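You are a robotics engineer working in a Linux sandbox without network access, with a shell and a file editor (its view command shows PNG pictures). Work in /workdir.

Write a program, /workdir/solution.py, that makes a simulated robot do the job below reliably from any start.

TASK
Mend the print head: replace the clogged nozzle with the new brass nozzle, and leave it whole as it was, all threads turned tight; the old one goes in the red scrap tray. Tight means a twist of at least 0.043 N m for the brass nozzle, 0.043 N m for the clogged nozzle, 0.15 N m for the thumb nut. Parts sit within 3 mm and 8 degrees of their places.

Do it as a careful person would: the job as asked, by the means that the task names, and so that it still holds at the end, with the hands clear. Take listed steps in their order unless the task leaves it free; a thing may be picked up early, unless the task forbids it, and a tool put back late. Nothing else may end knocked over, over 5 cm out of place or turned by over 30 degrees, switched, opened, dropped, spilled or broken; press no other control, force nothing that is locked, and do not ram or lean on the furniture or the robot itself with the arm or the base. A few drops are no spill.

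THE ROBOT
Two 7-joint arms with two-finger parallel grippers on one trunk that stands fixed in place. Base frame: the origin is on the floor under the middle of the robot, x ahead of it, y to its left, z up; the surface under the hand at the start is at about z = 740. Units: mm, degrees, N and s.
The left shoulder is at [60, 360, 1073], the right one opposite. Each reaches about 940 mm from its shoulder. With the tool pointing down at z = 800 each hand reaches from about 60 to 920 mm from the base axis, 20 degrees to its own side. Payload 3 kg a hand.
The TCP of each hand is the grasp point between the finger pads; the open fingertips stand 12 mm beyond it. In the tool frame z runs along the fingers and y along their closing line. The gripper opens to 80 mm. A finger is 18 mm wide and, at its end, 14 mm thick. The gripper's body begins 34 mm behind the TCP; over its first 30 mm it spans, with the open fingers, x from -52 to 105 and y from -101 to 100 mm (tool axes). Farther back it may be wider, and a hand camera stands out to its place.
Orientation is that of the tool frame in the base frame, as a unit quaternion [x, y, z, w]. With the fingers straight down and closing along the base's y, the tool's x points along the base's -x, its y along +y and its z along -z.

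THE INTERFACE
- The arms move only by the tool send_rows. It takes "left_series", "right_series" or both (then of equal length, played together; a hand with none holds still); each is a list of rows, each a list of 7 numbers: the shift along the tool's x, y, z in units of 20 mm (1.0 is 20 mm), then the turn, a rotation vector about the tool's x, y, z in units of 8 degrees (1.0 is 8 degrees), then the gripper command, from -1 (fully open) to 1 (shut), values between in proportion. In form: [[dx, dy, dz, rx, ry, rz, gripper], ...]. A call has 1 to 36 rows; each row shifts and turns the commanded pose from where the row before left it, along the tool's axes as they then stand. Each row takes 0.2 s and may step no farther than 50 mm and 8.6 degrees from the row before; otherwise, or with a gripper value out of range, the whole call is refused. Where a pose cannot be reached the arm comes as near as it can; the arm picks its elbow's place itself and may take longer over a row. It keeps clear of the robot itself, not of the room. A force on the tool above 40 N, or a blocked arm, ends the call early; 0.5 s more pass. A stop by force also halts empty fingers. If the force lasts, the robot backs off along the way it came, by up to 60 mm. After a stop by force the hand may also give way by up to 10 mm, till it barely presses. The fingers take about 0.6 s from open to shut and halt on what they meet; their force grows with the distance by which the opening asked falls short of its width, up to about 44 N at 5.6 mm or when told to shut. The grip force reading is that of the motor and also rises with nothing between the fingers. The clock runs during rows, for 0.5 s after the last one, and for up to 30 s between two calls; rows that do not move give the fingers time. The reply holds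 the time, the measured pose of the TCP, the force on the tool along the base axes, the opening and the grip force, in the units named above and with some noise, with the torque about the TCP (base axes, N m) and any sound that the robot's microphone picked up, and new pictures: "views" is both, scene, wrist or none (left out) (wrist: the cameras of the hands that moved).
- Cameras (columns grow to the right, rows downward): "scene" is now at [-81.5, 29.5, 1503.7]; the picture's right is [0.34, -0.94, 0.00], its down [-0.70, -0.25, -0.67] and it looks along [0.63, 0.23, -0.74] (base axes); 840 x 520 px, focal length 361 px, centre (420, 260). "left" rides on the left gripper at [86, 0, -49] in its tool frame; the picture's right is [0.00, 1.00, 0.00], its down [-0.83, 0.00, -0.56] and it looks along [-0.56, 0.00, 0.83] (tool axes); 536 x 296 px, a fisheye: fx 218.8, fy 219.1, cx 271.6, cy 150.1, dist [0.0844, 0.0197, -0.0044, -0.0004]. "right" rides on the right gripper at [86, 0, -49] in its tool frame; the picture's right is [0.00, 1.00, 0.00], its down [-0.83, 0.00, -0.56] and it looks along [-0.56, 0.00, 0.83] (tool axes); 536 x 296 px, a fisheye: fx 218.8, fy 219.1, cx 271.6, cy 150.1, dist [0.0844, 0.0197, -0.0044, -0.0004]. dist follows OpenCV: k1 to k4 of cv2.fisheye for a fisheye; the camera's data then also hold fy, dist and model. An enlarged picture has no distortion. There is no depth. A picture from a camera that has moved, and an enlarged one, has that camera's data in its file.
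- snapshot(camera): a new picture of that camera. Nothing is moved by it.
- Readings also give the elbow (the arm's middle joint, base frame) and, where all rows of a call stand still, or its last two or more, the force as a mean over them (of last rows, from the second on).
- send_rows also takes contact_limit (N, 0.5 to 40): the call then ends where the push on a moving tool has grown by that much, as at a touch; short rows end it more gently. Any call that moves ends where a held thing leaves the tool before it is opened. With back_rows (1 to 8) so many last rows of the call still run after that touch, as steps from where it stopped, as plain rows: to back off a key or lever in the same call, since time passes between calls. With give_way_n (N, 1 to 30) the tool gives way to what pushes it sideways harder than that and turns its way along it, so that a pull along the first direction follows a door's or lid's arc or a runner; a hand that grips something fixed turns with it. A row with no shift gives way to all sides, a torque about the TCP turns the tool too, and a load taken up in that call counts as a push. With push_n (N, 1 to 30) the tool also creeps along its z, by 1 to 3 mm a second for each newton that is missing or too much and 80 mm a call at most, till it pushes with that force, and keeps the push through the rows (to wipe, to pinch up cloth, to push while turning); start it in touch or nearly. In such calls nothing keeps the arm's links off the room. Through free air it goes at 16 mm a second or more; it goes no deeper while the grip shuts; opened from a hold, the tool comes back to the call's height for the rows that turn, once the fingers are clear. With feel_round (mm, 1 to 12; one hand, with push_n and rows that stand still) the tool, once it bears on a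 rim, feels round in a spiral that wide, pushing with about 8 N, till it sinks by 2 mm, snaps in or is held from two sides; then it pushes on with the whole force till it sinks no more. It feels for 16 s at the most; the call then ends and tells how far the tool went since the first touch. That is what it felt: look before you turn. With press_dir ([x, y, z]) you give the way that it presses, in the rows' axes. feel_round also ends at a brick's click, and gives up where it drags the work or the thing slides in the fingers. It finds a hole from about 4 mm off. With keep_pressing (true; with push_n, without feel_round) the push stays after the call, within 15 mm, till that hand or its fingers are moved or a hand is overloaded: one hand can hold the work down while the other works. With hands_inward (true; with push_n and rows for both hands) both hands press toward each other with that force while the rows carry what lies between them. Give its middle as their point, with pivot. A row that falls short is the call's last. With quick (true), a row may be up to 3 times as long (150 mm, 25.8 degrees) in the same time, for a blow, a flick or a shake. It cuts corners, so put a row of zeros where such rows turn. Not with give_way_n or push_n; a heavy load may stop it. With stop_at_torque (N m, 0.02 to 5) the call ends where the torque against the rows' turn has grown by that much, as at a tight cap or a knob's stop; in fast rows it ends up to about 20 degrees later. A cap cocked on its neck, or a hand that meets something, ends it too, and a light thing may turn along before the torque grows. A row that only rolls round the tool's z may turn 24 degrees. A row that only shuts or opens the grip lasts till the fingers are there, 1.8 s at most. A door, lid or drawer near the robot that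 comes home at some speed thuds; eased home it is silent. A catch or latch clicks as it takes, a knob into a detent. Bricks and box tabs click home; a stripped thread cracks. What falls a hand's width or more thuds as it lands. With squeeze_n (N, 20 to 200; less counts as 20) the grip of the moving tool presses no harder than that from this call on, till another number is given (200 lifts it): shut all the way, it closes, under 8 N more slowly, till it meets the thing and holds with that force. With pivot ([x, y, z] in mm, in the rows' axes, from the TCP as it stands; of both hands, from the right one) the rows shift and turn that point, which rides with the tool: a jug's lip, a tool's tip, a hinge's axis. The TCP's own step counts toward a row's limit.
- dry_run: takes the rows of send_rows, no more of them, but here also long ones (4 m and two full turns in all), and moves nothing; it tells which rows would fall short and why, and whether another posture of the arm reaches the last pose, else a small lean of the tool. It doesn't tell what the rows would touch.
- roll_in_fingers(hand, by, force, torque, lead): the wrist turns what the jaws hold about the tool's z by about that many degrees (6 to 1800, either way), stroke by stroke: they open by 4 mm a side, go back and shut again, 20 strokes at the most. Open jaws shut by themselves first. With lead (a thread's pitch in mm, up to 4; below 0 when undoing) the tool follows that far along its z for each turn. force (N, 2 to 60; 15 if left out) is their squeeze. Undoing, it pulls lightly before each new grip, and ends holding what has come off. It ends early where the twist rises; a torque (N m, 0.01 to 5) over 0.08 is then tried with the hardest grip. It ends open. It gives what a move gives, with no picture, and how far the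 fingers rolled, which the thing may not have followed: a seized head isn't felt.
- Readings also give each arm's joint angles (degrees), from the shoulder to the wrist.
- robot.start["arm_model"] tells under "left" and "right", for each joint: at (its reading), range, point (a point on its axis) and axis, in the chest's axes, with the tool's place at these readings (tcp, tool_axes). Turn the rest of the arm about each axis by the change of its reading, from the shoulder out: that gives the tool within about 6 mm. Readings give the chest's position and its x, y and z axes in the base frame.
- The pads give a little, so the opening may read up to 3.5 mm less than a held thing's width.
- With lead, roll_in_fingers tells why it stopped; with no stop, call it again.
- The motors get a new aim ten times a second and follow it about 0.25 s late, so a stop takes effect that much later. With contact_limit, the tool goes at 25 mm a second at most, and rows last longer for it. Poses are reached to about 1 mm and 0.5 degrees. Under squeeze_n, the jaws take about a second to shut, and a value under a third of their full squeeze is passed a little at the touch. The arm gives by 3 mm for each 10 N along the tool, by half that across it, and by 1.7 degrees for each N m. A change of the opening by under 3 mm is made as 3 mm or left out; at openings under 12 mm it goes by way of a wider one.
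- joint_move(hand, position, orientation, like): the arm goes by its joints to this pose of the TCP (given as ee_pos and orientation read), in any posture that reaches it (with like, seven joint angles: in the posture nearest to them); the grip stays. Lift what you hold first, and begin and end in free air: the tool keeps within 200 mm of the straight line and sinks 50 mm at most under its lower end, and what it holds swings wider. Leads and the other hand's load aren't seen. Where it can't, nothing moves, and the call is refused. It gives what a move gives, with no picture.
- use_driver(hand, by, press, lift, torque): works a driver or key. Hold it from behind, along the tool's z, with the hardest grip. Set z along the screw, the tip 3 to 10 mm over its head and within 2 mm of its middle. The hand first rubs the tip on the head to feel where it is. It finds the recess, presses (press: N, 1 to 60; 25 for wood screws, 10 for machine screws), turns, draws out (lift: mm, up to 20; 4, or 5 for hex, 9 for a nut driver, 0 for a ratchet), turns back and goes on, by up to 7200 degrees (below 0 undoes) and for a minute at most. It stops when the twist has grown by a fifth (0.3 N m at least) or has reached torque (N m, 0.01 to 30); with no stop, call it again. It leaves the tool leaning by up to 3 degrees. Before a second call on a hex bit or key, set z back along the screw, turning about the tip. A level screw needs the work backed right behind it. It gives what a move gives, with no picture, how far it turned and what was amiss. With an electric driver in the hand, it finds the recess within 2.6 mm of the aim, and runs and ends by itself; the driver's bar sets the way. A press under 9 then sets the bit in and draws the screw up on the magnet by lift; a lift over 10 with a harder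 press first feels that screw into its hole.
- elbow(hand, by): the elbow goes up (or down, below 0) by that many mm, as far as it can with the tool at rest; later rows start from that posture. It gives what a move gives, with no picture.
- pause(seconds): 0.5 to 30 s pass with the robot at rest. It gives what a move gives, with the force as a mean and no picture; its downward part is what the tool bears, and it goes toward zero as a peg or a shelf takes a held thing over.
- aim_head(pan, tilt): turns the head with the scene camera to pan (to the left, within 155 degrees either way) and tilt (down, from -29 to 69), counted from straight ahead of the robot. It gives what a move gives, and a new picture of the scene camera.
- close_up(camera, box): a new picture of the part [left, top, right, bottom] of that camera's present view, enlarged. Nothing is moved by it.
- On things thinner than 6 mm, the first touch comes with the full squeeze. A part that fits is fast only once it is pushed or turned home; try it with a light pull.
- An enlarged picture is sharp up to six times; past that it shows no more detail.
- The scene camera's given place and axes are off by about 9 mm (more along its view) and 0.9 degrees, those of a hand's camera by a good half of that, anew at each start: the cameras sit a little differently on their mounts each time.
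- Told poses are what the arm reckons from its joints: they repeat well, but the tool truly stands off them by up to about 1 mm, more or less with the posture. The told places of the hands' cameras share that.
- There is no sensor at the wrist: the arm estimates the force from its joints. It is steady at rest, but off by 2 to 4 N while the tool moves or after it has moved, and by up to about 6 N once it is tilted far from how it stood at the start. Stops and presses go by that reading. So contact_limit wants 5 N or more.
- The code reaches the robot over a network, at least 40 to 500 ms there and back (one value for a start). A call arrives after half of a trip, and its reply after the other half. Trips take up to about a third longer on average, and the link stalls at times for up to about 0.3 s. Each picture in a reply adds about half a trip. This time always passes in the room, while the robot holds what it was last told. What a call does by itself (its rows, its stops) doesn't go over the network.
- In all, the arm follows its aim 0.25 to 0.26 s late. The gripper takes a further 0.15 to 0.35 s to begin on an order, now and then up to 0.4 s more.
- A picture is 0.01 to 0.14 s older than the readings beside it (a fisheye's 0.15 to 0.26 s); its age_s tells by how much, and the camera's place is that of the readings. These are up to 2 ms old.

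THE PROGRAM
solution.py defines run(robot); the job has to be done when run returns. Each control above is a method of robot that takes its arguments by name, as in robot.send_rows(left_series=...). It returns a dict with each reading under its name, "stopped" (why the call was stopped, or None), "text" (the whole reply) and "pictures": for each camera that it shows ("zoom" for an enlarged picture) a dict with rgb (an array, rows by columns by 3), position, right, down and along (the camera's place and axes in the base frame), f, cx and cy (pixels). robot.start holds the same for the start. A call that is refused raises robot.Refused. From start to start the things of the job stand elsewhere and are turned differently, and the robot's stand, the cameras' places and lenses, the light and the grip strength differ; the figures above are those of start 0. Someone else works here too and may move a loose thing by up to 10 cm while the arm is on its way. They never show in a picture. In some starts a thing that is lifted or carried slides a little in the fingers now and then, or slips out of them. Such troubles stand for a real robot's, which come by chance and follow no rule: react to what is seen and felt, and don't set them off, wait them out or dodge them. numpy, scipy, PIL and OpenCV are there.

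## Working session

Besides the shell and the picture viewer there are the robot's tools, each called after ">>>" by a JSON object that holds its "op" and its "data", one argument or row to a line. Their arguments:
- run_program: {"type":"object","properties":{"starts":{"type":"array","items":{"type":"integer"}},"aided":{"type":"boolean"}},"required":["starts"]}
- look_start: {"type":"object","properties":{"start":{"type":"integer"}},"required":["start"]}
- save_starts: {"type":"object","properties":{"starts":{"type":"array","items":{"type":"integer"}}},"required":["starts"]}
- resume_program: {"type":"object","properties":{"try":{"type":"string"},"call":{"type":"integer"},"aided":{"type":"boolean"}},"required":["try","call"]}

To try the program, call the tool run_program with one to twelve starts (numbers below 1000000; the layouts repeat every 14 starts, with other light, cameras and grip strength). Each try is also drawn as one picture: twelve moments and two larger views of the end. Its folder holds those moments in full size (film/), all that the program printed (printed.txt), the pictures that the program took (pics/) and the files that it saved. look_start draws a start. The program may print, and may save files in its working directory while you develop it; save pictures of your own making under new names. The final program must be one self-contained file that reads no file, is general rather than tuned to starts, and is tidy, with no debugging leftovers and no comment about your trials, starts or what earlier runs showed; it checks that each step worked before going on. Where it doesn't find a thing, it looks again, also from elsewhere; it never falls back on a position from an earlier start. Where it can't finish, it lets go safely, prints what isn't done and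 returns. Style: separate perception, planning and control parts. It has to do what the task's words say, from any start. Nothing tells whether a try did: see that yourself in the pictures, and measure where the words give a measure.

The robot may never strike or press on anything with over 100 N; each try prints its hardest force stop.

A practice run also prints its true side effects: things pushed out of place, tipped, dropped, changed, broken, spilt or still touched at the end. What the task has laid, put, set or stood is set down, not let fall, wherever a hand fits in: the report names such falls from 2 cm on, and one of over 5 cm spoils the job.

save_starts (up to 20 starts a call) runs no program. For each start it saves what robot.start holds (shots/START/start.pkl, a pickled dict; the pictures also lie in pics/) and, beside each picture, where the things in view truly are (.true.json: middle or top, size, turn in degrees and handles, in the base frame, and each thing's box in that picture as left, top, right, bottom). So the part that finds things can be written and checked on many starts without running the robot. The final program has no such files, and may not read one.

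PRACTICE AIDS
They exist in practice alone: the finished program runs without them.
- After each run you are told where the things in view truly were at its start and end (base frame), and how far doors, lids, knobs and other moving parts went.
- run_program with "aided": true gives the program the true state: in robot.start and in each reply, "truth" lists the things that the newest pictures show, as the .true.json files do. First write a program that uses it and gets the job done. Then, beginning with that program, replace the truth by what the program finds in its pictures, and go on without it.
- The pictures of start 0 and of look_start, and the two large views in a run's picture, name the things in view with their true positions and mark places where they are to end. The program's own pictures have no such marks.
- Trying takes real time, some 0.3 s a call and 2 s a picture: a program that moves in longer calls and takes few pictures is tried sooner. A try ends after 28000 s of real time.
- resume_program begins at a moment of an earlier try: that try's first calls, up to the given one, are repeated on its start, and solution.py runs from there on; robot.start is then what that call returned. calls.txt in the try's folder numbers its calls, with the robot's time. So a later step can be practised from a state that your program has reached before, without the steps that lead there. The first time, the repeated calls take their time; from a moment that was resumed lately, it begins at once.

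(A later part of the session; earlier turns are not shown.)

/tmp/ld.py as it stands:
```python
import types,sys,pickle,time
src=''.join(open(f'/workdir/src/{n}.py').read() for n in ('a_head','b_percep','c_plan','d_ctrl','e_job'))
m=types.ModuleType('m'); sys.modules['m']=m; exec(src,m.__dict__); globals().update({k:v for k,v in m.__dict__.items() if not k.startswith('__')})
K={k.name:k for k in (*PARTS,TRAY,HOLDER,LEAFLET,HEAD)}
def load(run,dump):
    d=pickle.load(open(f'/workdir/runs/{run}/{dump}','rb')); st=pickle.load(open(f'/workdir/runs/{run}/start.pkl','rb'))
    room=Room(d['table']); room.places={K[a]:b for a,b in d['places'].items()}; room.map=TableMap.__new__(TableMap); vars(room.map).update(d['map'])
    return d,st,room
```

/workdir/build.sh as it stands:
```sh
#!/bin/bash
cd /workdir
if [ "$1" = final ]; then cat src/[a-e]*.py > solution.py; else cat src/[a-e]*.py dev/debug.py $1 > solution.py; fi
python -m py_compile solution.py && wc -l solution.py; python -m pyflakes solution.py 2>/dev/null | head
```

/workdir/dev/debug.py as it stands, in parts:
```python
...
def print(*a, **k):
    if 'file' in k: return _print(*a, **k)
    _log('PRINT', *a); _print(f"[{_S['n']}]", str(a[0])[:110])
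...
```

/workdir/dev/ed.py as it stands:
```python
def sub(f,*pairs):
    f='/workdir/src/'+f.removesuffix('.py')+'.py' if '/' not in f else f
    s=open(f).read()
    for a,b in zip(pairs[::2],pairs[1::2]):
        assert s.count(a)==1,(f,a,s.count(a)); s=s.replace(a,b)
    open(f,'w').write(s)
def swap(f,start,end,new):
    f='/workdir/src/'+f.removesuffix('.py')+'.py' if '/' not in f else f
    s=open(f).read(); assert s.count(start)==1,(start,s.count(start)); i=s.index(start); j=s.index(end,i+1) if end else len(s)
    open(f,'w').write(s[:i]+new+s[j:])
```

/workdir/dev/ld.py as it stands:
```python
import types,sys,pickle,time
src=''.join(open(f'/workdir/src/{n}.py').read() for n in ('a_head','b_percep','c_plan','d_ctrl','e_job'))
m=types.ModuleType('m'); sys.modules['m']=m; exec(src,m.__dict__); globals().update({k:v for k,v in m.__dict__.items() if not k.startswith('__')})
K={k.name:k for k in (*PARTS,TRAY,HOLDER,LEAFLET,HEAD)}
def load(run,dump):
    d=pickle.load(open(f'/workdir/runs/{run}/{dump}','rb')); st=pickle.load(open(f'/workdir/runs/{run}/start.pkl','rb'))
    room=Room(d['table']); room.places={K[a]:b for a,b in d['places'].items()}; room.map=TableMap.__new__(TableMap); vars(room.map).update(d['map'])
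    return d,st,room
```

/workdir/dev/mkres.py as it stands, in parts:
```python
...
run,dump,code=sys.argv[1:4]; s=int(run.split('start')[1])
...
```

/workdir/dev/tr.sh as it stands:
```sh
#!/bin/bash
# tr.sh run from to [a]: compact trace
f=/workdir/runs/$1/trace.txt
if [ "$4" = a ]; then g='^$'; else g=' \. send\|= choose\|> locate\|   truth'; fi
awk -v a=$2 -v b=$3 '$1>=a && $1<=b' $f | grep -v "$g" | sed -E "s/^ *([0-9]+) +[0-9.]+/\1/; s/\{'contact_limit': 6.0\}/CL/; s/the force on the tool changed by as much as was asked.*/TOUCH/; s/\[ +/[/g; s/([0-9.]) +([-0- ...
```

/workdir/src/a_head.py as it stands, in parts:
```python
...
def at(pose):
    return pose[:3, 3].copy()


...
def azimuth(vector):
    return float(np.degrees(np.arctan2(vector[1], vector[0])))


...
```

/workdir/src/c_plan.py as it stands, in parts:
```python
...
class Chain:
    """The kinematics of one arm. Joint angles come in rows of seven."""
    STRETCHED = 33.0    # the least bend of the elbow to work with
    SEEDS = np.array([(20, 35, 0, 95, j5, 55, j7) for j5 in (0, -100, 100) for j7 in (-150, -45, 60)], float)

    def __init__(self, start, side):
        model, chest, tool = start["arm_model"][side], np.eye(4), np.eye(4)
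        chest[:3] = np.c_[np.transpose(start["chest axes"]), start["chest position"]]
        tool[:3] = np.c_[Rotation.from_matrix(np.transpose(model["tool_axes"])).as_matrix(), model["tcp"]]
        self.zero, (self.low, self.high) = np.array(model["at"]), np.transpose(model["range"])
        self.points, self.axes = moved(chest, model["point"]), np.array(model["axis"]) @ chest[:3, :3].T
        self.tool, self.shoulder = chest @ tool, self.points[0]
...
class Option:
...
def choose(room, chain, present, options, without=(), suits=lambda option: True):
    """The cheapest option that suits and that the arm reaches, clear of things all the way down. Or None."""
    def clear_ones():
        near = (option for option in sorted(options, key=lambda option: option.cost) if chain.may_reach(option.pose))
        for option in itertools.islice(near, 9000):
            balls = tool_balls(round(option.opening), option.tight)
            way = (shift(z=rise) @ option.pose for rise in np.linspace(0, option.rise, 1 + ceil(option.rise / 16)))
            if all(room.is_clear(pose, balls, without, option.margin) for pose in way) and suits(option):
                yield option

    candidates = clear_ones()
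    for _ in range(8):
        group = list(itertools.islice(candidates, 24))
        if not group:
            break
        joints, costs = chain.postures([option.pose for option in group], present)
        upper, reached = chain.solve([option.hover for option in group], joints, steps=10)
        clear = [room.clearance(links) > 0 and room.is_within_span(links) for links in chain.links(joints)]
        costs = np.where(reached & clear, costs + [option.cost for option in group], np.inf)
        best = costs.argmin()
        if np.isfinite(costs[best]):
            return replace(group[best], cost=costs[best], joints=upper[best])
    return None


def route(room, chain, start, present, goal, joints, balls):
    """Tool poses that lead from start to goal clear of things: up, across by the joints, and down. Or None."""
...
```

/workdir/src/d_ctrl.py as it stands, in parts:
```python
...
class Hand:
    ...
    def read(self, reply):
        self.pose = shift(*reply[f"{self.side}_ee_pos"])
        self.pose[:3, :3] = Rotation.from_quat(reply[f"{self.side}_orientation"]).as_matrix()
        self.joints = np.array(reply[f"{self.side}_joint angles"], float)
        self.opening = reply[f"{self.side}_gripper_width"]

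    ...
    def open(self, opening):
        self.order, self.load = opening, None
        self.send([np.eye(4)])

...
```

```bash
cd /workdir && W=200 dev/tr.sh 047_start138 0 16 a | grep -v "pick\|descend"
```

```text
0 > fetch brass (right left)
0     = choose right (brass) -> None
0     = choose left (brass) -> <c12.5 [869.7 6.1 755.7] s-18 l40 w37 q[23,79,0,47,-12,14,-165]>
0     = choose left (brass) -> <c12.5 [869.7 6.1 755.7] s-18 l40 w37 q[23,79,0,47,-12,14,-165]>
1     . send l 36  [857.1 38.7 896.6] s113 l-27 w 33.1 F [0.9 -1.7 -2.] [5 62 26 63 -21 30 -44]
2     . send l 28  [869.6 6.5 788.1] s-19 l40 w 33.1 F [1.4 -0.8 -1.] [10 83 27 43 -54 21 -149]
3     . send l 1  [870.4 6. 787.7] s-18 l40 w 33.1 F [4. -2.1 -2.1]
4     . send l 2  [870.4 5.9 787.8] s-18 l40 w 37.1 F [4. -2.1 -2.]
4     > locate left brass
5        located [889.4 -12. 747.7]z[-72 70 0]y97 truth [876.0, 1.0, 747.0] 46.0 90
5     = choose left (brass) -> <c11.4 [869.4 6. 755.7] s-19 l40 w37 q[22,79,1,47,-13,14,-165]>
6     . send l 1  [869.2 6. 787.7] s-19 l40 w 37.1 F [4. -2.4 -1.4]
7     . send l 1  [869.3 6.1 787.8] s-19 l40 w 37.1 F [3.7 -2.5 0.]
8     . send l 1  [869.2 6. 787.7] s-19 l40 w 37.1 F [4. -3. -0.4]
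9      . send l 7 CL [870.3 4.8 761.4] s-19 l40 w 37.1 F [2.5 -3.2 -0.8]
10      . send l 5 CL [869.3 7.4 755.4] s-20 l40 w 37.1 F [2.5 -1.3 -0.6]
10     = lower left [869.4 6. 755.7]z[61 -21 -77]y-19 2 -> -0.34
11    . send l 1 {'squeeze_n': 200.0} [869.3 7.4 755.4] s-20 l40 w 14.0 F [2. -1.1 -0.6]
12    . send l 6  [869. 7.6 787.2] s-19 l40 w 14.0 F [3.2 -2.6 -1.6]
12 = fetch  -> left
12 > put_aside left right
12  > set_down left plan
12    = choose right -> <c0.7 [629.1 10.8 755.6] s-175 l-10 w27 q[28,43,5,102,-18,27,42]>
12    = choose right -> <c0.5 [629.2 11.2 755.6] s155 l-10 w27 q[36,44,-2,99,-14,32,71]>
12    = choose right -> <c0.7 [629.1 10.8 755.6] s-175 l-10 w27 q[28,43,5,102,-18,27,42]>
12    = choose right -> <c0.5 [629.2 11.2 755.6] s155 l-10 w27 q[36,44,-2,99,-14,33,71]>
12    = choose right -> <c0.7 [629.1 10.8 755.6] s-175 l-10 w27 q[28,43,5,102,-18,27,43]>
12    = choose right -> <c0.5 [629.2 11.2 755.6] s155 l-10 w27 q[36,44,-2,99,-14,33,71]>
12    = choose right -> <c0.8 [629.5 -9.1 755.3] s-175 l-5 w27 q[31,42,1,102,-5,31,31]>
12    = choose right -> <c0.9 [609.5 -9.1 755.3] s-175 l-5 w27 q[30,40,3,106,-8,29,34]>
12    = choose right -> <c0.7 [629.1 10.9 755.6] s-176 l-10 w27 q[28,43,5,102,-18,27,43]>
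12    = choose right -> <c0.5 [629.2 11.2 755.6] s155 l-10 w27 q[36,44,-2,99,-14,33,71]>
12    = choose right -> <c0.6 [629.2 -8.8 755.6] s155 l-10 w27 q[33,42,0,102,-16,31,71]>
12    = choose right -> <c0.5 [629.2 11.2 755.6] s155 l-10 w27 q[36,44,-2,99,-14,33,71]>
12    = choose right -> <c0.6 [609.2 -8.8 755.6] s155 l-10 w27 q[31,40,2,106,-20,30,75]>
12    = choose right -> <c0.8 [629.5 -9.1 755.3] s-175 l-5 w27 q[31,42,1,102,-5,31,31]>
12    = choose right -> <c0.9 [609.5 -9.1 755.3] s-175 l-5 w27 q[30,40,3,106,-8,29,34]>
12    = choose right -> <c0.6 [629.2 -8.8 755.6] s155 l-10 w27 q[33,42,0,102,-16,31,71]>
12    = choose right -> <c0.6 [609.2 -8.8 755.6] s155 l-10 w27 q[31,40,2,106,-20,30,75]>
12    = choose right -> <c0.9 [629.4 11.5 755.6] s125 l-10 w27 q[36,46,-1,95,-14,41,101]>
12    = choose right -> <c0.8 [629.5 -9.1 755.3] s-175 l-5 w27 q[31,42,1,102,-5,31,32]>
12    = choose right -> <c0.9 [609.5 -9.1 755.3] s-175 l-5 w27 q[30,40,3,106,-8,29,34]>
12    = choose right -> <c0.6 [629.2 -8.8 755.6] s155 l-10 w27 q[33,42,0,102,-16,31,71]>
12    = choose right -> <c0.6 [609.2 -8.8 755.6] s155 l-10 w27 q[31,40,2,106,-20,30,75]>
12    = choose right -> <c0.9 [629.4 11.5 755.6] s125 l-10 w27 q[36,46,-1,94,-14,41,101]>
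12    = choose right -> <c0.9 [629.4 -8.5 755.6] s125 l-10 w27 q[35,44,-2,98,-14,39,99]>
12   = choose left -> <c4.1 [627.6 9.7 755.9] s30 l35 w25 q[37,42,-1,103,-62,35,-62]> 3.8s
13   . send l 27  [628.1 8.9 788.9] s30 l35 w 14.0 F [1.6 -1. 0.2] [24 44 13 102 -71 43 -59]
14   . send l 1  [628.3 9.9 787.4] s30 l35 w 14.0 F [1.3 -0.8 -0.3]
15   . send l 2  [628.4 9.8 787.5] s30 l35 w 14.0 F [1.4 -0.9 -0.2]
16   = in_hand pic17 brass [14.5 10.2 22.2]z[-70 -42 -58]y-180 -> ([14.5 10.4 22.2]z[-70 -42 -58]y-180 True)
16      truth [636.0, 12.0, 778.0] yaw 85.0 tilt 82 mine [636.6 11.5 779.1] tilt 85.5 intool [0.8 1.9 12.2]
16    = choose right -> <c0.7 [629.1 10.8 755.6] s-175 l-10 w27 q[28,43,5,102,-18,27,42]>
16    = choose right -> <c0.5 [629.2 11.2 755.6] s155 l-10 w27 q[36,44,-2,99,-14,33,71]>
16    = choose right -> <c0.7 [629.1 10.8 755.6] s-175 l-10 w27 q[28,43,5,102,-18,27,42]>
16    = choose right -> <c0.5 [629.2 11.2 755.6] s155 l-10 w27 q[36,44,-2,99,-14,33,71]>
16    = choose right -> <c0.7 [629.1 10.8 755.6] s-176 l-10 w27 q[28,43,5,102,-18,27,43]>
16    = choose right -> <c0.5 [629.2 11.2 755.6] s155 l-10 w27 q[36,44,-2,99,-14,33,71]>
16    = choose right -> <c0.8 [629.5 -9.1 755.3] s-175 l-5 w27 q[31,42,1,102,-5,31,31]>
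16    = choose right -> <c0.9 [609.5 -9.1 755.3] s-175 l-5 w27 q[30,40,3,106,-8,29,34]>
16    = choose right -> <c0.7 [629.1 10.9 755.6] s-176 l-10 w27 q[28,43,5,102,-18,27,44]>
16    = choose right -> <c0.5 [629.2 11.2 755.6] s154 l-10 w27 q[36,44,-2,99,-14,33,71]>
16    = choose right -> <c0.6 [629.2 -8.8 755.6] s155 l-10 w27 q[33,42,0,102,-16,31,71]>
16    = choose right -> <c0.5 [629.2 11.2 755.6] s155 l-10 w27 q[36,44,-2,99,-14,33,71]>
16    = choose right -> <c0.6 [609.2 -8.8 755.6] s155 l-10 w27 q[31,40,2,106,-20,30,75]>
16    = choose right -> <c0.8 [629.5 -9.1 755.3] s-175 l-5 w27 q[31,42,1,102,-5,31,31]>
16    = choose right -> <c0.9 [609.5 -9.1 755.3] s-175 l-5 w27 q[30,40,3,106,-8,29,34]>
16    = choose right -> <c0.6 [629.2 -8.8 755.6] s155 l-10 w27 q[33,42,0,102,-16,31,71]>
16    = choose right -> <c0.6 [609.2 -8.8 755.6] s155 l-10 w27 q[31,40,2,106,-20,30,75]>
16    = choose right -> <c0.9 [629.4 11.5 755.6] s125 l-10 w27 q[36,46,-1,95,-14,41,101]>
16    = choose right -> <c0.8 [629.5 -9.1 755.3] s-176 l-5 w27 q[31,42,1,102,-5,31,32]>
16    = choose right -> <c0.9 [609.5 -9.1 755.3] s-176 l-5 w27 q[30,40,3,106,-8,29,34]>
16    = choose right -> <c0.6 [629.2 -8.8 755.6] s155 l-10 w27 q[33,42,0,102,-16,31,71]>
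16    = choose right -> <c0.6 [609.2 -8.8 755.6] s155 l-10 w27 q[31,40,2,106,-20,30,75]>
16    = choose right -> <c0.9 [629.4 11.5 755.6] s124 l-10 w27 q[36,46,-1,94,-14,41,101]>
16    = choose right -> <c0.9 [629.4 -8.5 755.6] s125 l-10 w27 q[35,44,-2,98,-14,39,99]>
16   = choose left -> <c3.7 [627.6 9.7 755.9] s30 l35 w25 q[34,42,1,103,-64,37,-61]> 3.8s
```

```bash
cd /workdir && python - <<'E'
exec(open('dev/ed.py').read())
sub('c_plan','''    STRETCHED = 33.0    # the least bend of the elbow to work with
''','''    STRETCHED, BENT = 33.0, 42.0    # the least bend of the elbow to work with, and the least to be content with
''','''    candidates = clear_ones()
''','''    candidates, found = clear_ones(), []
''','''        if np.isfinite(costs[best]):
            return replace(group[best], cost=costs[best], joints=upper[best])
    return None
''','''        if np.isfinite(costs[best]):
            found.append(replace(group[best], cost=costs[best], joints=upper[best]))
            if joints[best, 3] > chain.BENT:
                break
    return min(found, key=lambda option: option.cost, default=None)
''')
E
awk 'length>120{print FILENAME": "FNR}' src/*.py; ./build.sh; sed -i "s/g=' \\\\. send\\\\|= choose/g=' \\\\. send\\\\|= choose/" dev/tr.sh; cat dev/tr.sh | sed -n 4p
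```

```text
1958 solution.py
if [ "$4" = a ]; then g='^$'; else g=' \. send\|= choose\|> locate\|   truth'; fi
```

>>> {"op": "run_program", "data": {
  "starts": [138,110,149,150,152,142,144,145,139,141,133,134],
  "aided": true
}}

```text
start 138: the program ran to its end; ended at 1188 s after 459 calls; force stops 0; side effects: none; picture: runs/048_start138/film.png
truly, at the start (base frame, mm): fan duct middle [730.0, -47.0, 846.0], turned -90.0 degrees; brass nozzle middle [819.0, 24.0, 746.0], turned -93.0 degrees; thumb nut middle [730.0, -2.0, 852.0], turned -90.0 degrees; red scrap tray top [692.0, 146.0, 744.0], turned -67.0 degrees; red scrap tray middle [692.0, 146.0, 751.0], turned -67.0 degrees
truly, at the end (base frame, mm): fan duct middle [729.0, -47.0, 846.0], turned -90.0 degrees; brass nozzle middle [730.0, -50.0, 839.0], turned 146.0 degrees; thumb nut middle [730.0, -2.0, 852.0], turned 69.0 degrees; clogged nozzle middle [680.0, 128.0, 751.0], turned -29.0 degrees; red scrap tray top [692.0, 146.0, 744.0], turned -67.0 degrees
[459] The print head is mended.
calls 459 time 1188.1 cpu 35

start 110: the program ran to its end; ended at 1277 s after 472 calls; force stops 0; side effects: none; picture: runs/048_start110/film.png
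truly, at the start (base frame, mm): fan duct middle [730.0, -47.0, 846.0], turned -90.0 degrees; brass nozzle middle [819.0, 24.0, 746.0], turned -93.0 degrees; thumb nut middle [730.0, -2.0, 852.0], turned -90.0 degrees; red scrap tray top [692.0, 146.0, 744.0], turned -67.0 degrees; red scrap tray middle [692.0, 146.0, 751.0], turned -67.0 degrees
truly, at the end (base frame, mm): fan duct middle [730.0, -47.0, 846.0], turned -90.0 degrees; brass nozzle middle [730.0, -50.0, 839.0], turned 171.0 degrees; thumb nut middle [730.0, -2.0, 852.0], turned -127.0 degrees; clogged nozzle middle [680.0, 129.0, 751.0], turned -29.0 degrees; red scrap tray top [693.0, 146.0, 744.0], turned -67.0 degrees
[143] Setback: the silicone sock has slipped out of the fingers
[472] The print head is mended.
calls 472 time 1276.4 cpu 35

start 149: the program ran to its end; ended at 1313 s after 498 calls; force stops 1, the hardest at 40 N; side effects: none; picture: runs/048_start149/film.png
truly, at the start (base frame, mm): fan duct middle [730.0, 53.0, 846.0], turned -90.0 degrees; thumb nut middle [730.0, 98.0, 852.0], turned -90.0 degrees; red scrap tray top [695.0, 276.0, 744.0], turned -83.0 degrees; red scrap tray middle [695.0, 276.0, 751.0], turned -83.0 degrees
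truly, at the end (base frame, mm): fan duct middle [730.0, 53.0, 846.0], turned -90.0 degrees; thumb nut middle [730.0, 98.0, 852.0], turned -16.0 degrees; clogged nozzle middle [712.0, 264.0, 751.0], turned -49.0 degrees; red scrap tray top [695.0, 276.0, 744.0], turned -83.0 degrees
[498] The print head is mended.
calls 498 time 1312.8 cpu 60

start 150: the program ran to its end; ended at 1114 s after 419 calls; force stops 0; side effects: none; picture: runs/048_start150/film.png
truly, at the start (base frame, mm): fan duct middle [780.0, 103.0, 846.0], turned -90.0 degrees; brass nozzle middle [708.0, 26.0, 746.0], turned -45.0 degrees; thumb nut middle [780.0, 148.0, 852.0], turned -90.0 degrees; red scrap tray top [703.0, 294.0, 744.0], turned -81.0 degrees; red scrap tray middle [703.0, 294.0, 751.0], turned -81.0 degrees
truly, at the end (base frame, mm): fan duct middle [780.0, 103.0, 846.0], turned -90.0 degrees; brass nozzle middle [780.0, 100.0, 839.0], turned -153.0 degrees; thumb nut middle [780.0, 148.0, 852.0], turned -21.0 degrees; clogged nozzle middle [704.0, 297.0, 750.0], turned 118.0 degrees; red scrap tray top [703.0, 294.0, 744.0], turned -81.0 degrees
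[419] The print head is mended.
calls 419 time 1113.4 cpu 31

start 152: the program ran to its end; ended at 1282 s after 481 calls; force stops 0; side effects: none; picture: runs/048_start152/film.png
truly, at the start (base frame, mm): fan duct middle [730.0, -47.0, 846.0], turned -90.0 degrees; brass nozzle middle [819.0, 24.0, 746.0], turned -93.0 degrees; thumb nut middle [730.0, -2.0, 852.0], turned -90.0 degrees; red scrap tray top [692.0, 146.0, 744.0], turned -67.0 degrees; red scrap tray middle [692.0, 146.0, 751.0], turned -67.0 degrees
truly, at the end (base frame, mm): fan duct middle [730.0, -47.0, 846.0], turned -90.0 degrees; brass nozzle middle [730.0, -50.0, 839.0], turned 161.0 degrees; thumb nut middle [730.0, -2.0, 852.0], turned -147.0 degrees; clogged nozzle middle [680.0, 128.0, 751.0], turned -29.0 degrees; red scrap tray top [692.0, 146.0, 744.0], turned -67.0 degrees
[481] The print head is mended.
calls 481 time 1281.8 cpu 34

start 142: the program ran to its end; ended at 1202 s after 439 calls; force stops 0; side effects: none; picture: runs/048_start142/film.png
truly, at the start (base frame, mm): fan duct middle [680.0, 103.0, 846.0], turned -90.0 degrees; brass nozzle middle [772.0, 29.0, 746.0], turned 20.0 degrees; thumb nut middle [680.0, 148.0, 852.0], turned -90.0 degrees; red scrap tray top [587.0, 240.0, 744.0], turned -88.0 degrees; red scrap tray middle [587.0, 240.0, 751.0], turned -88.0 degrees
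truly, at the end (base frame, mm): fan duct middle [680.0, 103.0, 846.0], turned -90.0 degrees; thumb nut middle [680.0, 148.0, 852.0], turned 48.0 degrees; clogged nozzle middle [586.0, 241.0, 751.0], turned 119.0 degrees; red scrap tray top [587.0, 240.0, 744.0], turned -88.0 degrees; red scrap tray middle [587.0, 240.0, 751.0], turned -88.0 degrees
[439] The print head is mended.
calls 439 time 1202.0 cpu 32

start 144: the program ran to its end; ended at 894 s after 734 calls; force stops 0; side effects: ph nozzle on the floor; picture: runs/048_start144/film.png
truly, at the start (base frame, mm): fan duct middle [730.0, 53.0, 846.0], turned -90.0 degrees; brass nozzle middle [798.0, -153.0, 746.0], turned -140.0 degrees; thumb nut middle [730.0, 98.0, 852.0], turned -90.0 degrees; red scrap tray top [851.0, -51.0, 744.0], turned -12.0 degrees
truly, at the end (base frame, mm): fan duct middle [648.0, 210.0, 748.0], turned 0.0 degrees; brass nozzle middle [943.0, -584.0, 7.0], turned 34.0 degrees; silicone sock middle [611.0, 50.0, 752.0], turned -61.0 degrees; thumb nut middle [630.0, 110.0, 748.0], turned 74.0 degrees; red scrap tray top [851.0, -51.0, 744.0], turned -12.0 degrees
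[293] Setback: the brass nozzle is not to be seen
[379] Setback: the brass nozzle is not to be seen
[470] Setback: the brass nozzle is not to be seen
[552] Setback: the brass nozzle is not to be seen
[636] Setback: the brass nozzle is not to be seen
[727] Setback: the brass nozzle is not to be seen
[734] Not done: fit the brass nozzle; fit the silicone sock; fit the fan duct; fit the thumb nut; check the clogged 
calls 734 time 894.3 cpu 78

start 145: the program ran to its end; ended at 1090 s after 409 calls; force stops 0; side effects: none; picture: runs/048_start145/film.png
truly, at the start (base frame, mm): fan duct middle [780.0, 53.0, 846.0], turned -90.0 degrees; brass nozzle middle [659.0, 108.0, 746.0], turned -82.0 degrees; thumb nut middle [780.0, 98.0, 852.0], turned -90.0 degrees; red scrap tray top [765.0, 280.0, 744.0], turned -105.0 degrees; red scrap tray middle [765.0, 280.0, 751.0], turned -105.0 degrees
truly, at the end (base frame, mm): fan duct middle [780.0, 53.0, 846.0], turned -90.0 degrees; brass nozzle middle [780.0, 50.0, 839.0], turned -166.0 degrees; thumb nut middle [780.0, 98.0, 852.0], turned 69.0 degrees; clogged nozzle middle [764.0, 282.0, 751.0], turned 179.0 degrees; red scrap tray top [765.0, 280.0, 744.0], turned -105.0 degrees
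[409] The print head is mended.
calls 409 time 1090.3 cpu 23

start 139: the program ran to its end; ended at 1092 s after 381 calls; force stops 0; side effects: none; picture: runs/048_start139/film.png
truly, at the start (base frame, mm): fan duct middle [680.0, 3.0, 846.0], turned -90.0 degrees; brass nozzle middle [588.0, -166.0, 746.0], turned 137.0 degrees; thumb nut middle [680.0, 48.0, 852.0], turned -90.0 degrees; red scrap tray top [629.0, 159.0, 744.0], turned 44.0 degrees; red scrap tray middle [629.0, 159.0, 751.0], turned 44.0 degrees
truly, at the end (base frame, mm): fan duct middle [680.0, 3.0, 846.0], turned -90.0 degrees; brass nozzle middle [680.0, 0.0, 839.0], turned -171.0 degrees; thumb nut middle [680.0, 48.0, 852.0], turned 54.0 degrees; clogged nozzle middle [628.0, 158.0, 751.0], turned 121.0 degrees; red scrap tray top [629.0, 159.0, 744.0], turned 44.0 degrees
[381] The print head is mended.
calls 381 time 1091.5 cpu 21

start 141: the program ran to its end; ended at 1191 s after 426 calls; force stops 0; side effects: none; picture: runs/048_start141/film.png
truly, at the start (base frame, mm): fan duct middle [680.0, 53.0, 846.0], turned -90.0 degrees; brass nozzle middle [580.0, -33.0, 746.0], turned -104.0 degrees; silicone sock middle [680.0, 50.0, 840.0], turned -90.0 degrees; thumb nut middle [680.0, 98.0, 852.0], turned -90.0 degrees; red scrap tray top [746.0, 204.0, 744.0], turned 170.0 degrees
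truly, at the end (base frame, mm): fan duct middle [680.0, 53.0, 846.0], turned -90.0 degrees; brass nozzle middle [680.0, 50.0, 839.0], turned 154.0 degrees; thumb nut middle [680.0, 98.0, 852.0], turned 66.0 degrees; clogged nozzle middle [748.0, 207.0, 751.0], turned -30.0 degrees; red scrap tray top [746.0, 204.0, 744.0], turned 170.0 degrees
[426] The print head is mended.
calls 426 time 1190.5 cpu 33

start 133: the program ran to its end; ended at 1108 s after 421 calls; force stops 0; side effects: none; picture: runs/048_start133/film.png
truly, at the start (base frame, mm): fan duct middle [680.0, 3.0, 846.0], turned -90.0 degrees; brass nozzle middle [652.0, -235.0, 746.0], turned 96.0 degrees; silicone sock middle [680.0, 0.0, 840.0], turned -90.0 degrees; thumb nut middle [680.0, 48.0, 852.0], turned -90.0 degrees; red scrap tray top [704.0, 260.0, 744.0], turned -89.0 degrees; red scrap tray middle [704.0, 260.0, 751.0], turned -89.0 degrees; leaflet middle [900.0, -25.0, 873.0], turned -89.0 degrees
truly, at the end (base frame, mm): fan duct middle [680.0, 3.0, 846.0], turned -90.0 degrees; brass nozzle middle [680.0, 0.0, 839.0], turned 170.0 degrees; thumb nut middle [680.0, 48.0, 852.0], turned 85.0 degrees; clogged nozzle middle [688.0, 232.0, 750.0], turned 121.0 degrees; red scrap tray top [704.0, 259.0, 744.0], turned -89.0 degrees
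[421] The print head is mended.
calls 421 time 1107.9 cpu 22

start 134: the program ran to its end; ended at 1090 s after 403 calls; force stops 0; side effects: none; picture: runs/048_start134/film.png
truly, at the start (base frame, mm): fan duct middle [680.0, 53.0, 846.0], turned -90.0 degrees; brass nozzle middle [597.0, -73.0, 746.0], turned 51.0 degrees; silicone sock middle [680.0, 50.0, 840.0], turned -90.0 degrees; thumb nut middle [680.0, 98.0, 852.0], turned -90.0 degrees; red scrap tray top [717.0, 167.0, 744.0], turned 159.0 degrees; red scrap tray middle [717.0, 167.0, 751.0], turned 159.0 degrees
truly, at the end (base frame, mm): fan duct middle [680.0, 53.0, 846.0], turned -90.0 degrees; brass nozzle middle [680.0, 50.0, 839.0], turned -165.0 degrees; thumb nut middle [680.0, 98.0, 852.0], turned 45.0 degrees; clogged nozzle middle [715.0, 165.0, 751.0], turned 150.0 degrees; red scrap tray top [717.0, 167.0, 744.0], turned 159.0 degrees
[403] The print head is mended.
calls 403 time 1089.8 cpu 22
```

```bash
cd /workdir; grep -n "put_on brass" runs/048_start144/trace.txt | head -1; W=190 dev/tr.sh 048_start144 205 250 a | grep -v "= choose\|> pick \|= pick \|descend" | head -60; echo; grep -B6 -A3 "40 N\|above" runs/048_start149/trace.txt | cut -c1-190 | head -30
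```

```text
271: 179  523.1 > put_on brass
205    . send r 1  [609.7 -9.5 786.9] s-30 l-5 w 11.5 F [1. 1.4 0.8]
206     . send r 8 CL [609.5 -9.5 759.6] s-30 l-5 w 11.5 F [0.1 1.4 -0.1]
207     . send r 6 CL [609.7 -9.5 755.1] s-30 l-5 w 11.5 F [-0.1 0.3 0.3]   TOUCH
207    = lower right [609.6 -9.6 753.5]z[-8 4 -100]y-30 4 -> 1.58
208    . send r 1  [609.7 -9.5 755.] s-30 l-5 w 24.6 F [0. 0.3 -0.3]
209    . send r 6  [609.4 -9.8 786.4] s-30 l-5 w 24.6 F [1.1 0.8 0.]
209   = set_down  -> True
209  > locate right brass
210   = search pic211 brass 740.38  -> ((0.66 [634.4 -17.9 746.9]z[-85 53 0]y103) (0.06 [592.5 7.4 746.9]z[86 -51 0]y-57) (0.06 [592.5 7.4 746.9]z[86 -50 0]y-26))
210      truth [619.0, -8.0, 746.0] yaw 59.0 tilt 90 mine [618.7 -8.2 746.9] tilt 90.0
210     located [634.4 -17.9 746.9]z[-85 53 0]y103 truth [619.0, -8.0, 746.0] 59.0 90
211    . elbo r 0 {'by': 300} [609.6 -9.7 786.6] s-30 l-5 w 24.6 F [1.6 0.8 0.8] [14 44 20 100 -15 41 -110]
212    . send r 22  [464. -102.1 1099.9] s-147 l-0 w 24.6 F [0.7 0.7 -0.9] [20 -13 12 129 3  64 -2]
213    . send r 2  [464.1 -102.1 1100.1] s-147 l-0 w 79.4 F [0.6 0.7 -0.7]
214    . join r 0 {'position': '..', 'like': '..', 'orientation': '..'} [369.2 -360.5 1100.4] s-180 l-0 w 79.4 F [0.8 0.9 -0.3] [0 -46 0 154 0  71 0]
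215    . send l 33  [613.9 -4.7 786.] s148 l-5 w 26.9 F [-0.1 0.7 1.2] [23 42 10 104 -14 30 10]
216    . send l 2  [613. -5.1 786.1] s148 l-5 w 26.9 F [0. -1.1 1.2]   {'heard': 'thud, thud'}
216    > locate left brass
217     = search pic218 brass 740.38  -> ()
217        truth [904.0, -528.0, 19.0] yaw 36.0 tilt 65
217     > find brass
218      . send l 12  [670.2 50.5 1026.2] s180 l-0 w 26.9 F [0.4 -0.6 -0.2]
219      . send l 2  [669.8 50.2 1025.7] s180 l-0 w 80.0 F [0.2 -2.4 2.8]
220      = on_seat pic221 brass [729.9 50.1 820.4]z[0 0 100]y90 -> (0.00 0.00)
220         truth [943.0, -584.0, 7.0] yaw 34.0 tilt 90
220      > scan left brass [729.9 50.1 795.4] 1.50
222       = search pic223 brass 740.38 <lambda> .. 2 -> ((0.00 [863. 332.6 746.9]z[-6 100 0]y-53) (0.00 [865.4 382.1 746.9]z[-20 -98 0]y-154) (0.00 [859.5 382.1 746.9]z[8 -100 0]y-87))
222          truth [943.0, -584.0, 7.0] yaw 34.0 tilt 90 mine [861.8 351.1 746.9] tilt 90.0
223       = search pic224 brass 740.38 <lambda> .. 2 -> ((0.00 [936.8 407.8 746.9]z[0 -100 0]y90) (0.00 [937.2 402.9 746.9]z[-51 -86 0]y61) (0.00 [948.7 399.4 746.9]z[-87 -49 0]y-151) (0.00 
223          truth [943.0, -584.0, 7.0] yaw 34.0 tilt 90 mine [936.9 389.3 746.9] tilt 90.0
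224       = search pic225 brass 740.38 <lambda> .. 2 -> ((0.00 [715.6 433.6 746.9]z[39 -92 0]y114) (0.00 [717.9 391.8 746.9]z[34 94 0]y-111) (0.00 [744.4 396.4 746.9]z[-63 77 0]y129) (0.00 [
224          truth [943.0, -584.0, 7.0] yaw 34.0 tilt 90 mine [722.8 416.6 746.9] tilt 90.0
224      = scan  -> (0.00 [936.8 407.8 746.9]z[0 -100 0]y90)
224      > scan left brass [729.4 -179.9 740.4] 2.20
226       = search pic227 brass 740.38 <lambda> .. 2 -> ((0.00 [737.9 -252. 746.9]z[27 96 0]y-106) (0.00 [753.1 -204.6 746.9]z[-27 -96 0]y-103) (0.00 [738.4 -203. 746.9]z[25 -97 0]y-50))
226          truth [943.0, -584.0, 7.0] yaw 34.0 tilt 90 mine [742.8 -234.2 746.9] tilt 90.0
227       = search pic228 brass 740.38 <lambda> .. 2 -> ((0.00 [833.3 -402. 746.9]z[1 100 0]y94) (0.00 [820.8 -397.8 746.9]z[27 96 0]y78) (0.00 [831.8 -357.4 746.9]z[2 -100 0]y-89) (0.00 [83
227          truth [943.0, -584.0, 7.0] yaw 34.0 tilt 90 mine [833.6 -383.5 746.9] tilt 90.0
228       = search pic229 brass 740.38 <lambda> .. 2 -> ((0.00 [762.5 -303.3 746.9]z[-43 90 0]y96) (0.00 [737.1 -295.6 746.9]z[56 83 0]y57) (0.00 [735.5 -260.2 746.9]z[66 -75 0]y-46) (0.00 [
228          truth [943.0, -584.0, 7.0] yaw 34.0 tilt 90 mine [754.6 -286.6 746.9] tilt 90.0
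228      = scan  -> (0.00 [737.9 -252. 746.9]z[27 96 0]y-106)
228      > scan left brass [730.3 280.1 740.4] 2.20
230       = search pic231 brass 740.38 <lambda> .. 2 -> ((0.00 [866.4 269.5 746.9]z[-15 -99 0]y-33) (0.00 [866.4 221.9 746.9]z[-35 94 0]y111) (0.00 [842.1 228.8 746.9]z[63 78 0]y27))
230          truth [943.0, -584.0, 7.0] yaw 34.0 tilt 90 mine [863.6 251.2 746.9] tilt 90.0
231       = search pic232 brass 740.38 <lambda> .. 2 -> ((0.00 [862.8 337.2 746.9]z[-5 100 0]y94) (0.00 [849.8 339. 746.9]z[44 90 0]y130) (0.00 [866.3 384. 746.9]z[-19 -98 0]y-128))
231          truth [943.0, -584.0, 7.0] yaw 34.0 tilt 90 mine [861.8 355.7 746.9] tilt 90.0
232       = search pic233 brass 740.38 <lambda> .. 2 -> ((0.00 [738.3 372.7 746.9]z[-42 -91 0]y-107) (0.00 [710.2 332.7 746.9]z[64 77 0]y-132) (0.00 [734.6 327.9 746.9]z[-35 94 0]y99))
232          truth [943.0, -584.0, 7.0] yaw 34.0 tilt 90 mine [730.5 356. 746.9] tilt 90.0
232      = scan  -> (0.00 [866.4 269.5 746.9]z[-15 -99 0]y-33)
233      . send l 20  [739.6 89. 955.] s90 l-0 w 80.0 F [1.3 -1.9 2.5] [8 41 18 78 -13 64 -62]
234      . send l 1  [740.1 90.4 955.4] s90 l0 w 80.0 F [1.8 -0.5 1.2]
235      . send l 2  [740.1 90.4 955.3] s90 l0 w 80.0 F [1.8 -0.5 1.2]
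236      = on_seat pic237 brass [729.9 50.1 820.4]z[0 0 100]y90 -> (15.00 0.00)
236         truth [943.0, -584.0, 7.0] yaw 34.0 tilt 90
236      > scan left brass [729.9 90.1 795.4] 1.50
238       = search pic239 brass 740.38 <lambda> .. 2 -> ()
238          truth [943.0, -584.0, 7.0] yaw 34.0 tilt 90
239       = search pic240 brass 740.38 <lambda> .. 2 -> ((0.48 [763. 103.4 746.9]z[-1 -100 0]y83) (0.46 [763. 53.9 746.9]z[-1 100 0]y-88) (0.31 [747.6 97.5 746.9]z[47 -88 0]y117) (0.25 [735.
239          truth [943.0, -584.0, 7.0] yaw 34.0 tilt 90 mine [762.8 84.9 746.9] tilt 90.0
240       = search pic241 brass 740.38 <lambda> .. 2 -> ((0.50 [762.8 35.7 746.9]z[-1 100 0]y96) (0.44 [749.7 80.6 746.9]z[40 -91 0]y-67) (0.37 [748.3 27.6 746.9]z[44 90 0]y66) (0.26 [743.8 

 355  958.6    = choose left (sock) -> <c0.3 [628.7 169.5 762. ] s-165 l-0 w34 q[18,34,0,115,0,31,34]> 
 356  960.7    . send l 1  [629.2 169.8 793.9] s-165 l0 w 34.5 F [ 1.7 -1.2  2. ]  
 357  962.9     . send l 7 {'contact_limit': 6.0} [628.1 169.5 766.4] s-165 l0 w 34.5 F [ 1.2 -0.6  2.1]  
 358  964.4     . send l 4 {'contact_limit': 6.0} [628.1 169.5 762.4] s-165 l-0 w 34.5 F [ 1.2 -0.3  1.9]  
 358  964.4    = lower left [628.7 169.5 762. ]z[   0    0 -100]y-165 2 -> 0.41 
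 358  964.4   = descend  -> <c0.3 [628.7 169.5 762. ] s-165 l-0 w34 q[18,34,0,115,0,31,34]> 
 359  966.4   . send l 1 {'squeeze_n': 20} [628.6 169.2 763.6] s-165 l0 w 15.4 F [-0.5 -0.3  5.1]   the force on the tool passed its limit at 40 N (the reading {}
 360  968.3   . send l 6  [629.  169.5 795. ] s-165 l0 w 15.4 F [1.4 0.  1.6]  
 360  968.3  = pick  -> True 
 360  968.3  > seat left sock
```

View /workdir/runs/048_start144/film.png

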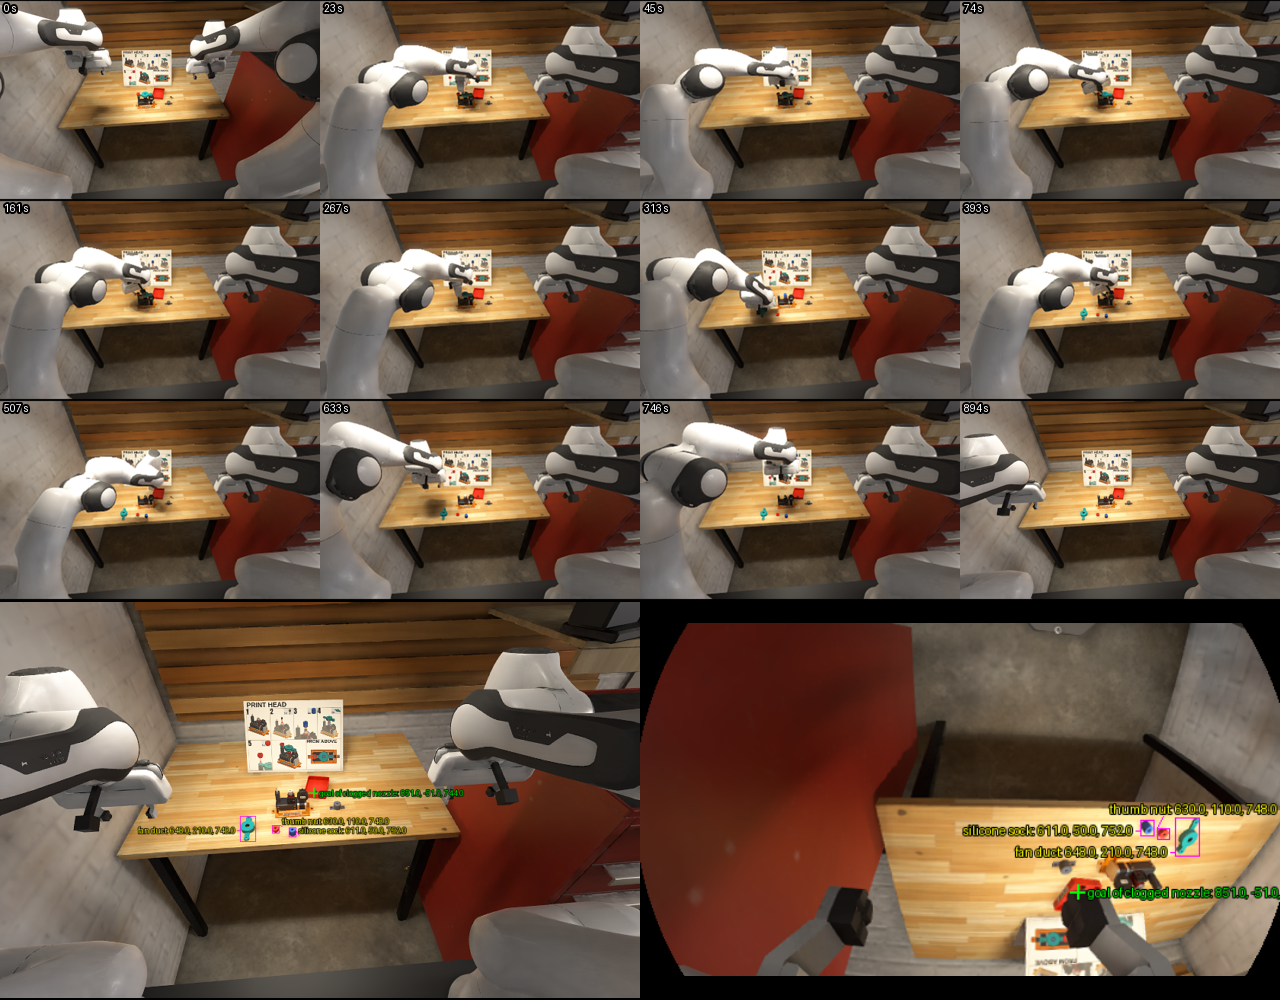

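```bash
cd /workdir && sed -n '213,217p' runs/048_start144/calls.txt | cut -c1-300; ls runs/048_start144 | head -20; W=200 dev/tr.sh 048_start144 210 215 a | grep "choose" | tail -3; python - <<'E'
exec(open('/workdir/dev/ld.py').read())
d,st,room=load('048_start144','dump_293_setback.pkl')
for k,p in room.places.items(): print(k.name, at(p).round(), round(azimuth(p[:3,0])))
E
```

```text
213 591.5 s send_rows
214 593.3 s joint_move
215 600.7 s send_rows
216 601.7 s send_rows
217 601.7 s close_up
calls.txt
dump_293_setback.pkl
dump_379_setback.pkl
dump_470_setback.pkl
dump_552_setback.pkl
dump_636_setback.pkl
dump_727_setback.pkl
film
film.png
pics
printed.txt
rec.pkl
solution.py
start.pkl
trace.txt
210    = choose left (brass) -> <c0.9 [613.3 -4.8 754.4] s148 l-5 w27 q[32,42,1,104,-2,30,3]>
214    = choose left (brass) -> <c0.9 [613.3 -4.8 754.4] s148 l-5 w27 q[32,42,1,104,-2,30,3]>
print head [730.  50. 740.] 90
leaflet [979.  35. 740.] -4
holder [ 730. -119.  740.] 90
red scrap tray [850. -50. 740.] -12
thumb nut [630. 110. 740.] 120
fan duct [651. 210. 740.] -180
silicone sock [611.  50. 740.] 120
clogged nozzle [834. -45. 751.] -175
```

```bash
cd /workdir && python - <<'E'
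import pickle
d=pickle.load(open('runs/048_start144/dump_293_setback.pkl','rb')); rec=pickle.load(open('runs/048_start144/rec.pkl','rb'))
d['places']['brass nozzle']=[r for r in rec if r['f']=='locate' and r['n']==211][0]['res']
pickle.dump(d,open('runs/048_start144/dump_214_x.pkl','wb'))
E
python dev/mkres.py 048_start144 dump_214_x.pkl 'h = job.hands[0]; job.busy = h
    o = h.choose(mounting_grips(h.chain, room, NEW_NOZZLE, room.places[NEW_NOZZLE]), [NEW_NOZZLE]); h.order = o.opening
    poses = route(room, h.chain, h.pose, h.joints, o.hover, o.joints, travel_balls(h.order, None, None)); steps = h.steps(poses, h.STRIDE); P = h.pose
    for i, s_ in enumerate(steps):
        P = P @ s_
        if i > 22: _log(i, _tool(P))
    def snap():
        r = robot.close_up(camera="scene", box=[380, 200, 640, 360]); _log("T", [(t["name"], t["centre"], t["yaw"]) for t in r["truth"] if "brass" in t["name"]])
    snap(); h.send(steps[:21]); snap()
    for i in range(21, len(steps), 3):
        h.send(steps[i:i + 3]); snap()' && ./build.sh dev/res.py
```

```text
1979 solution.py
```

>>> {"op": "resume_program", "data": {
  "try": "048_start144",
  "call": 214,
  "aided": true
}}

```text
start 144: the program ran to its end; ended at 604 s after 11 calls; force stops 0; side effects: ph nozzle on the floor; picture: runs/049_start144/film.png
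truly, at the start (base frame, mm): fan duct middle [730.0, 53.0, 846.0], turned -90.0 degrees; brass nozzle middle [798.0, -153.0, 746.0], turned -140.0 degrees; thumb nut middle [730.0, 98.0, 852.0], turned -90.0 degrees; red scrap tray top [851.0, -51.0, 744.0], turned -12.0 degrees
truly, at the end (base frame, mm): fan duct middle [648.0, 210.0, 748.0], turned 0.0 degrees; brass nozzle middle [572.0, -107.0, 746.0], turned 44.0 degrees; silicone sock middle [611.0, 50.0, 752.0], turned -61.0 degrees; thumb nut middle [630.0, 110.0, 748.0], turned 74.0 degrees; red scrap tray top [851.0, -51.0, 744.0], turned -12.0 degrees; red scrap tray middle [851.0, -51.0, 751.0], turned -12.0 degrees
calls 11 time 603.6 cpu 1
```

```bash
cd /workdir && W=170 dev/tr.sh 049_start144 0 30 a
```

```text
0 = choose left (brass) -> <c0.9 [613.3 -4.8 754.4] s148 l-5 w27 q[32,42,1,104,-2,30,3]>
0 23 [619. 71.1 885.8] s154 l-4
0 24 [619.9 62.3 875.5] s153 l-4
0 25 [620.2 53.6 864.9] s153 l-4
0 26 [620.4 44.9 854.2] s152 l-4
0 27 [620. 36.4 843.2] s151 l-4
0 28 [619.5 27.8 832.2] s151 l-5
0 29 [618.3 19.5 820.9] s150 l-5
0 30 [617.1 11.2 809.6] s149 l-5
0 31 [615.2 3.2 798.] s149 l-5
0 32 [613.3 -4.8 786.4] s148 l-5
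1 T [('brass nozzle', [619.0, -8.0, 746.0], 59.0)]
2 . send l 21  [615.1 98.6 916.5] s156 l-3 w 26.9 F [-0.3 0.9 1.] [14 21 11 116 -8 40 6]
3 T [('brass nozzle', [619.0, -8.0, 746.0], 59.0)]
4 . send l 3  [619.9 71.9 885.8] s154 l-4 w 26.9 F [-0.2 -0.4 1.7]
5 T [('brass nozzle', [619.0, -8.0, 746.0], 59.0)]
6 . send l 3  [621. 45.3 854.7] s152 l-4 w 26.9 F [0.9 -0.7 0.2]
7 T [('brass nozzle', [619.0, -8.0, 746.0], 59.0)]
8 . send l 3  [619.5 20.7 820.9] s150 l-5 w 26.9 F [0.6 -1.3 3.1]
9 T [('brass nozzle', [619.0, -8.0, 746.0], 59.0)]
10 . send l 3  [614.3 -4. 786.5] s148 l-5 w 26.9 F [-1.6 -0.2 1.1]
11 T [('brass nozzle', [581.0, -98.0, 747.0], -136.0)]
```

```bash
cd /workdir && python dev/mkres.py 048_start144 dump_214_x.pkl 'h = job.hands[0]; job.busy = h
    o = h.choose(mounting_grips(h.chain, room, NEW_NOZZLE, room.places[NEW_NOZZLE]), [NEW_NOZZLE]); h.order = o.opening
    poses = route(room, h.chain, h.pose, h.joints, o.hover, o.joints, travel_balls(h.order, None, None)); steps = h.steps(poses, h.STRIDE); P = h.pose
    def snap():
        r = robot.snapshot(camera="left"); _log("T", r.get("time"), [(t["centre"], t["yaw"], t["tilt"]) for t in r["truth"] if "brass" in t["name"]])
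    h.send(steps)
    for i in range(8): snap()' && ./build.sh dev/res.py
```

```text
1975 solution.py
```

>>> {"op": "resume_program", "data": {
  "try": "048_start144",
  "call": 214,
  "aided": true
}}

```text
start 144: the program ran to its end; ended at 602 s after 9 calls; force stops 0; side effects: none; picture: runs/050_start144/film.png
truly, at the start (base frame, mm): fan duct middle [730.0, 53.0, 846.0], turned -90.0 degrees; brass nozzle middle [798.0, -153.0, 746.0], turned -140.0 degrees; thumb nut middle [730.0, 98.0, 852.0], turned -90.0 degrees; red scrap tray top [851.0, -51.0, 744.0], turned -12.0 degrees
truly, at the end (base frame, mm): fan duct middle [648.0, 210.0, 748.0], turned 0.0 degrees; brass nozzle middle [619.0, -8.0, 746.0], turned 59.0 degrees; silicone sock middle [662.0, 4.0, 752.0], turned -61.0 degrees; thumb nut middle [630.0, 110.0, 748.0], turned 74.0 degrees; red scrap tray top [851.0, -51.0, 744.0], turned -12.0 degrees; red scrap tray middle [851.0, -51.0, 751.0], turned -12.0 degrees
calls 9 time 600.7 cpu 1
```

```bash
cd /workdir && W=170 dev/tr.sh 050_start144 0 30 a; python - <<'E'
exec(open('/workdir/dev/ld.py').read())
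d,st,room=load('048_start144','dump_214_x.pkl')
for y in (-200,-100,0,100,200):
    xs=np.arange(450,800,5.); pts=np.c_[xs,np.full(len(xs),y),np.zeros(len(xs))]
    print(y, xs[np.argmax([room.map.read(room.map.top,p) for p in pts])], end='; ')
E
grep -n "class TableMap" -A42 src/b_percep.py
```

```text
0 = choose left (brass) -> <c0.9 [613.3 -4.8 754.4] s148 l-5 w27 q[32,42,1,104,-2,30,3]>
1 . send l 33  [614.3 -4.2 786.4] s148 l-5 w 26.9 F [0. 1.7 0.9] [23 42 10 103 -14 30 11]
2 T None [([619.0, -8.0, 746.0], 59.0, 90)]
3 T None [([619.0, -8.0, 746.0], 59.0, 90)]
4 T None [([619.0, -8.0, 746.0], 59.0, 90)]
5 T None [([619.0, -8.0, 746.0], 59.0, 90)]
6 T None [([619.0, -8.0, 746.0], 59.0, 90)]
7 T None [([619.0, -8.0, 746.0], 59.0, 90)]
8 T None [([619.0, -8.0, 746.0], 59.0, 90)]
9 T None [([619.0, -8.0, 746.0], 59.0, 90)]
-200 570.0; -100 570.0; 0 570.0; 100 570.0; 200 570.0; 386:class TableMap:
387-    """The table from above, drawn from one view: how far its top goes, and where it is bare."""
388-    CELL, HALF = 4, 130     # mm, and cells to each side
389-
390-    def __init__(self, view, frame):
391-        self.frame = frame
392-        ring = np.round(view.project(moved(frame, disc(110, 0, corners=120))))
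393-        warmth, woody = view.tones @ np.float32(WOOD.cue), WOOD.covers(view.tones) & (view.hidden() == 0)
394-        usual = np.median(sample(warmth, ring)[sample(woody.astype(np.uint8), ring) > 0])
395-        wood = cv2.morphologyEx((woody & (warmth > usual - 0.22)).astype(np.uint8), cv2.MORPH_CLOSE, np.ones((5, 5)))
396-        labels = cv2.connectedComponents(cv2.morphologyEx(wood, cv2.MORPH_OPEN, np.ones((7, 7))))[1]
397-        near = sample(labels.astype(np.float32), ring).astype(int)
398-        stretch = np.argwhere(labels == np.bincount(near[near > 0], minlength=1).argmax())[:, ::-1]
399-        top = cv2.fillConvexPoly(np.zeros_like(wood), cv2.convexHull(stretch.astype(np.int32)), 1)
400-        x, y = np.meshgrid(*[self.CELL * np.arange(-self.HALF, self.HALF + 1)] * 2)
401-        pixels = view.project(moved(frame, np.dstack([x, y, 0 * x])))
402-        seen = (sample(top, pixels) > 0) & view.shows(pixels)
403-        self.top = seen | (y < 0) | ~view.shows(pixels) & (y < y[seen].max(initial=0))
404-        self.bare = self.CELL * cv2.distanceTransform(sample(wood & top, pixels) * view.shows(pixels), cv2.DIST_L2, 3)
405-
406-    def read(self, layer, points):
407-        cells = np.clip(np.round(moved(inv(self.frame), points) / self.CELL + self.HALF), 0, 2 * self.HALF).astype(int)
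408-        return layer[cells[..., 1], cells[..., 0]]
```

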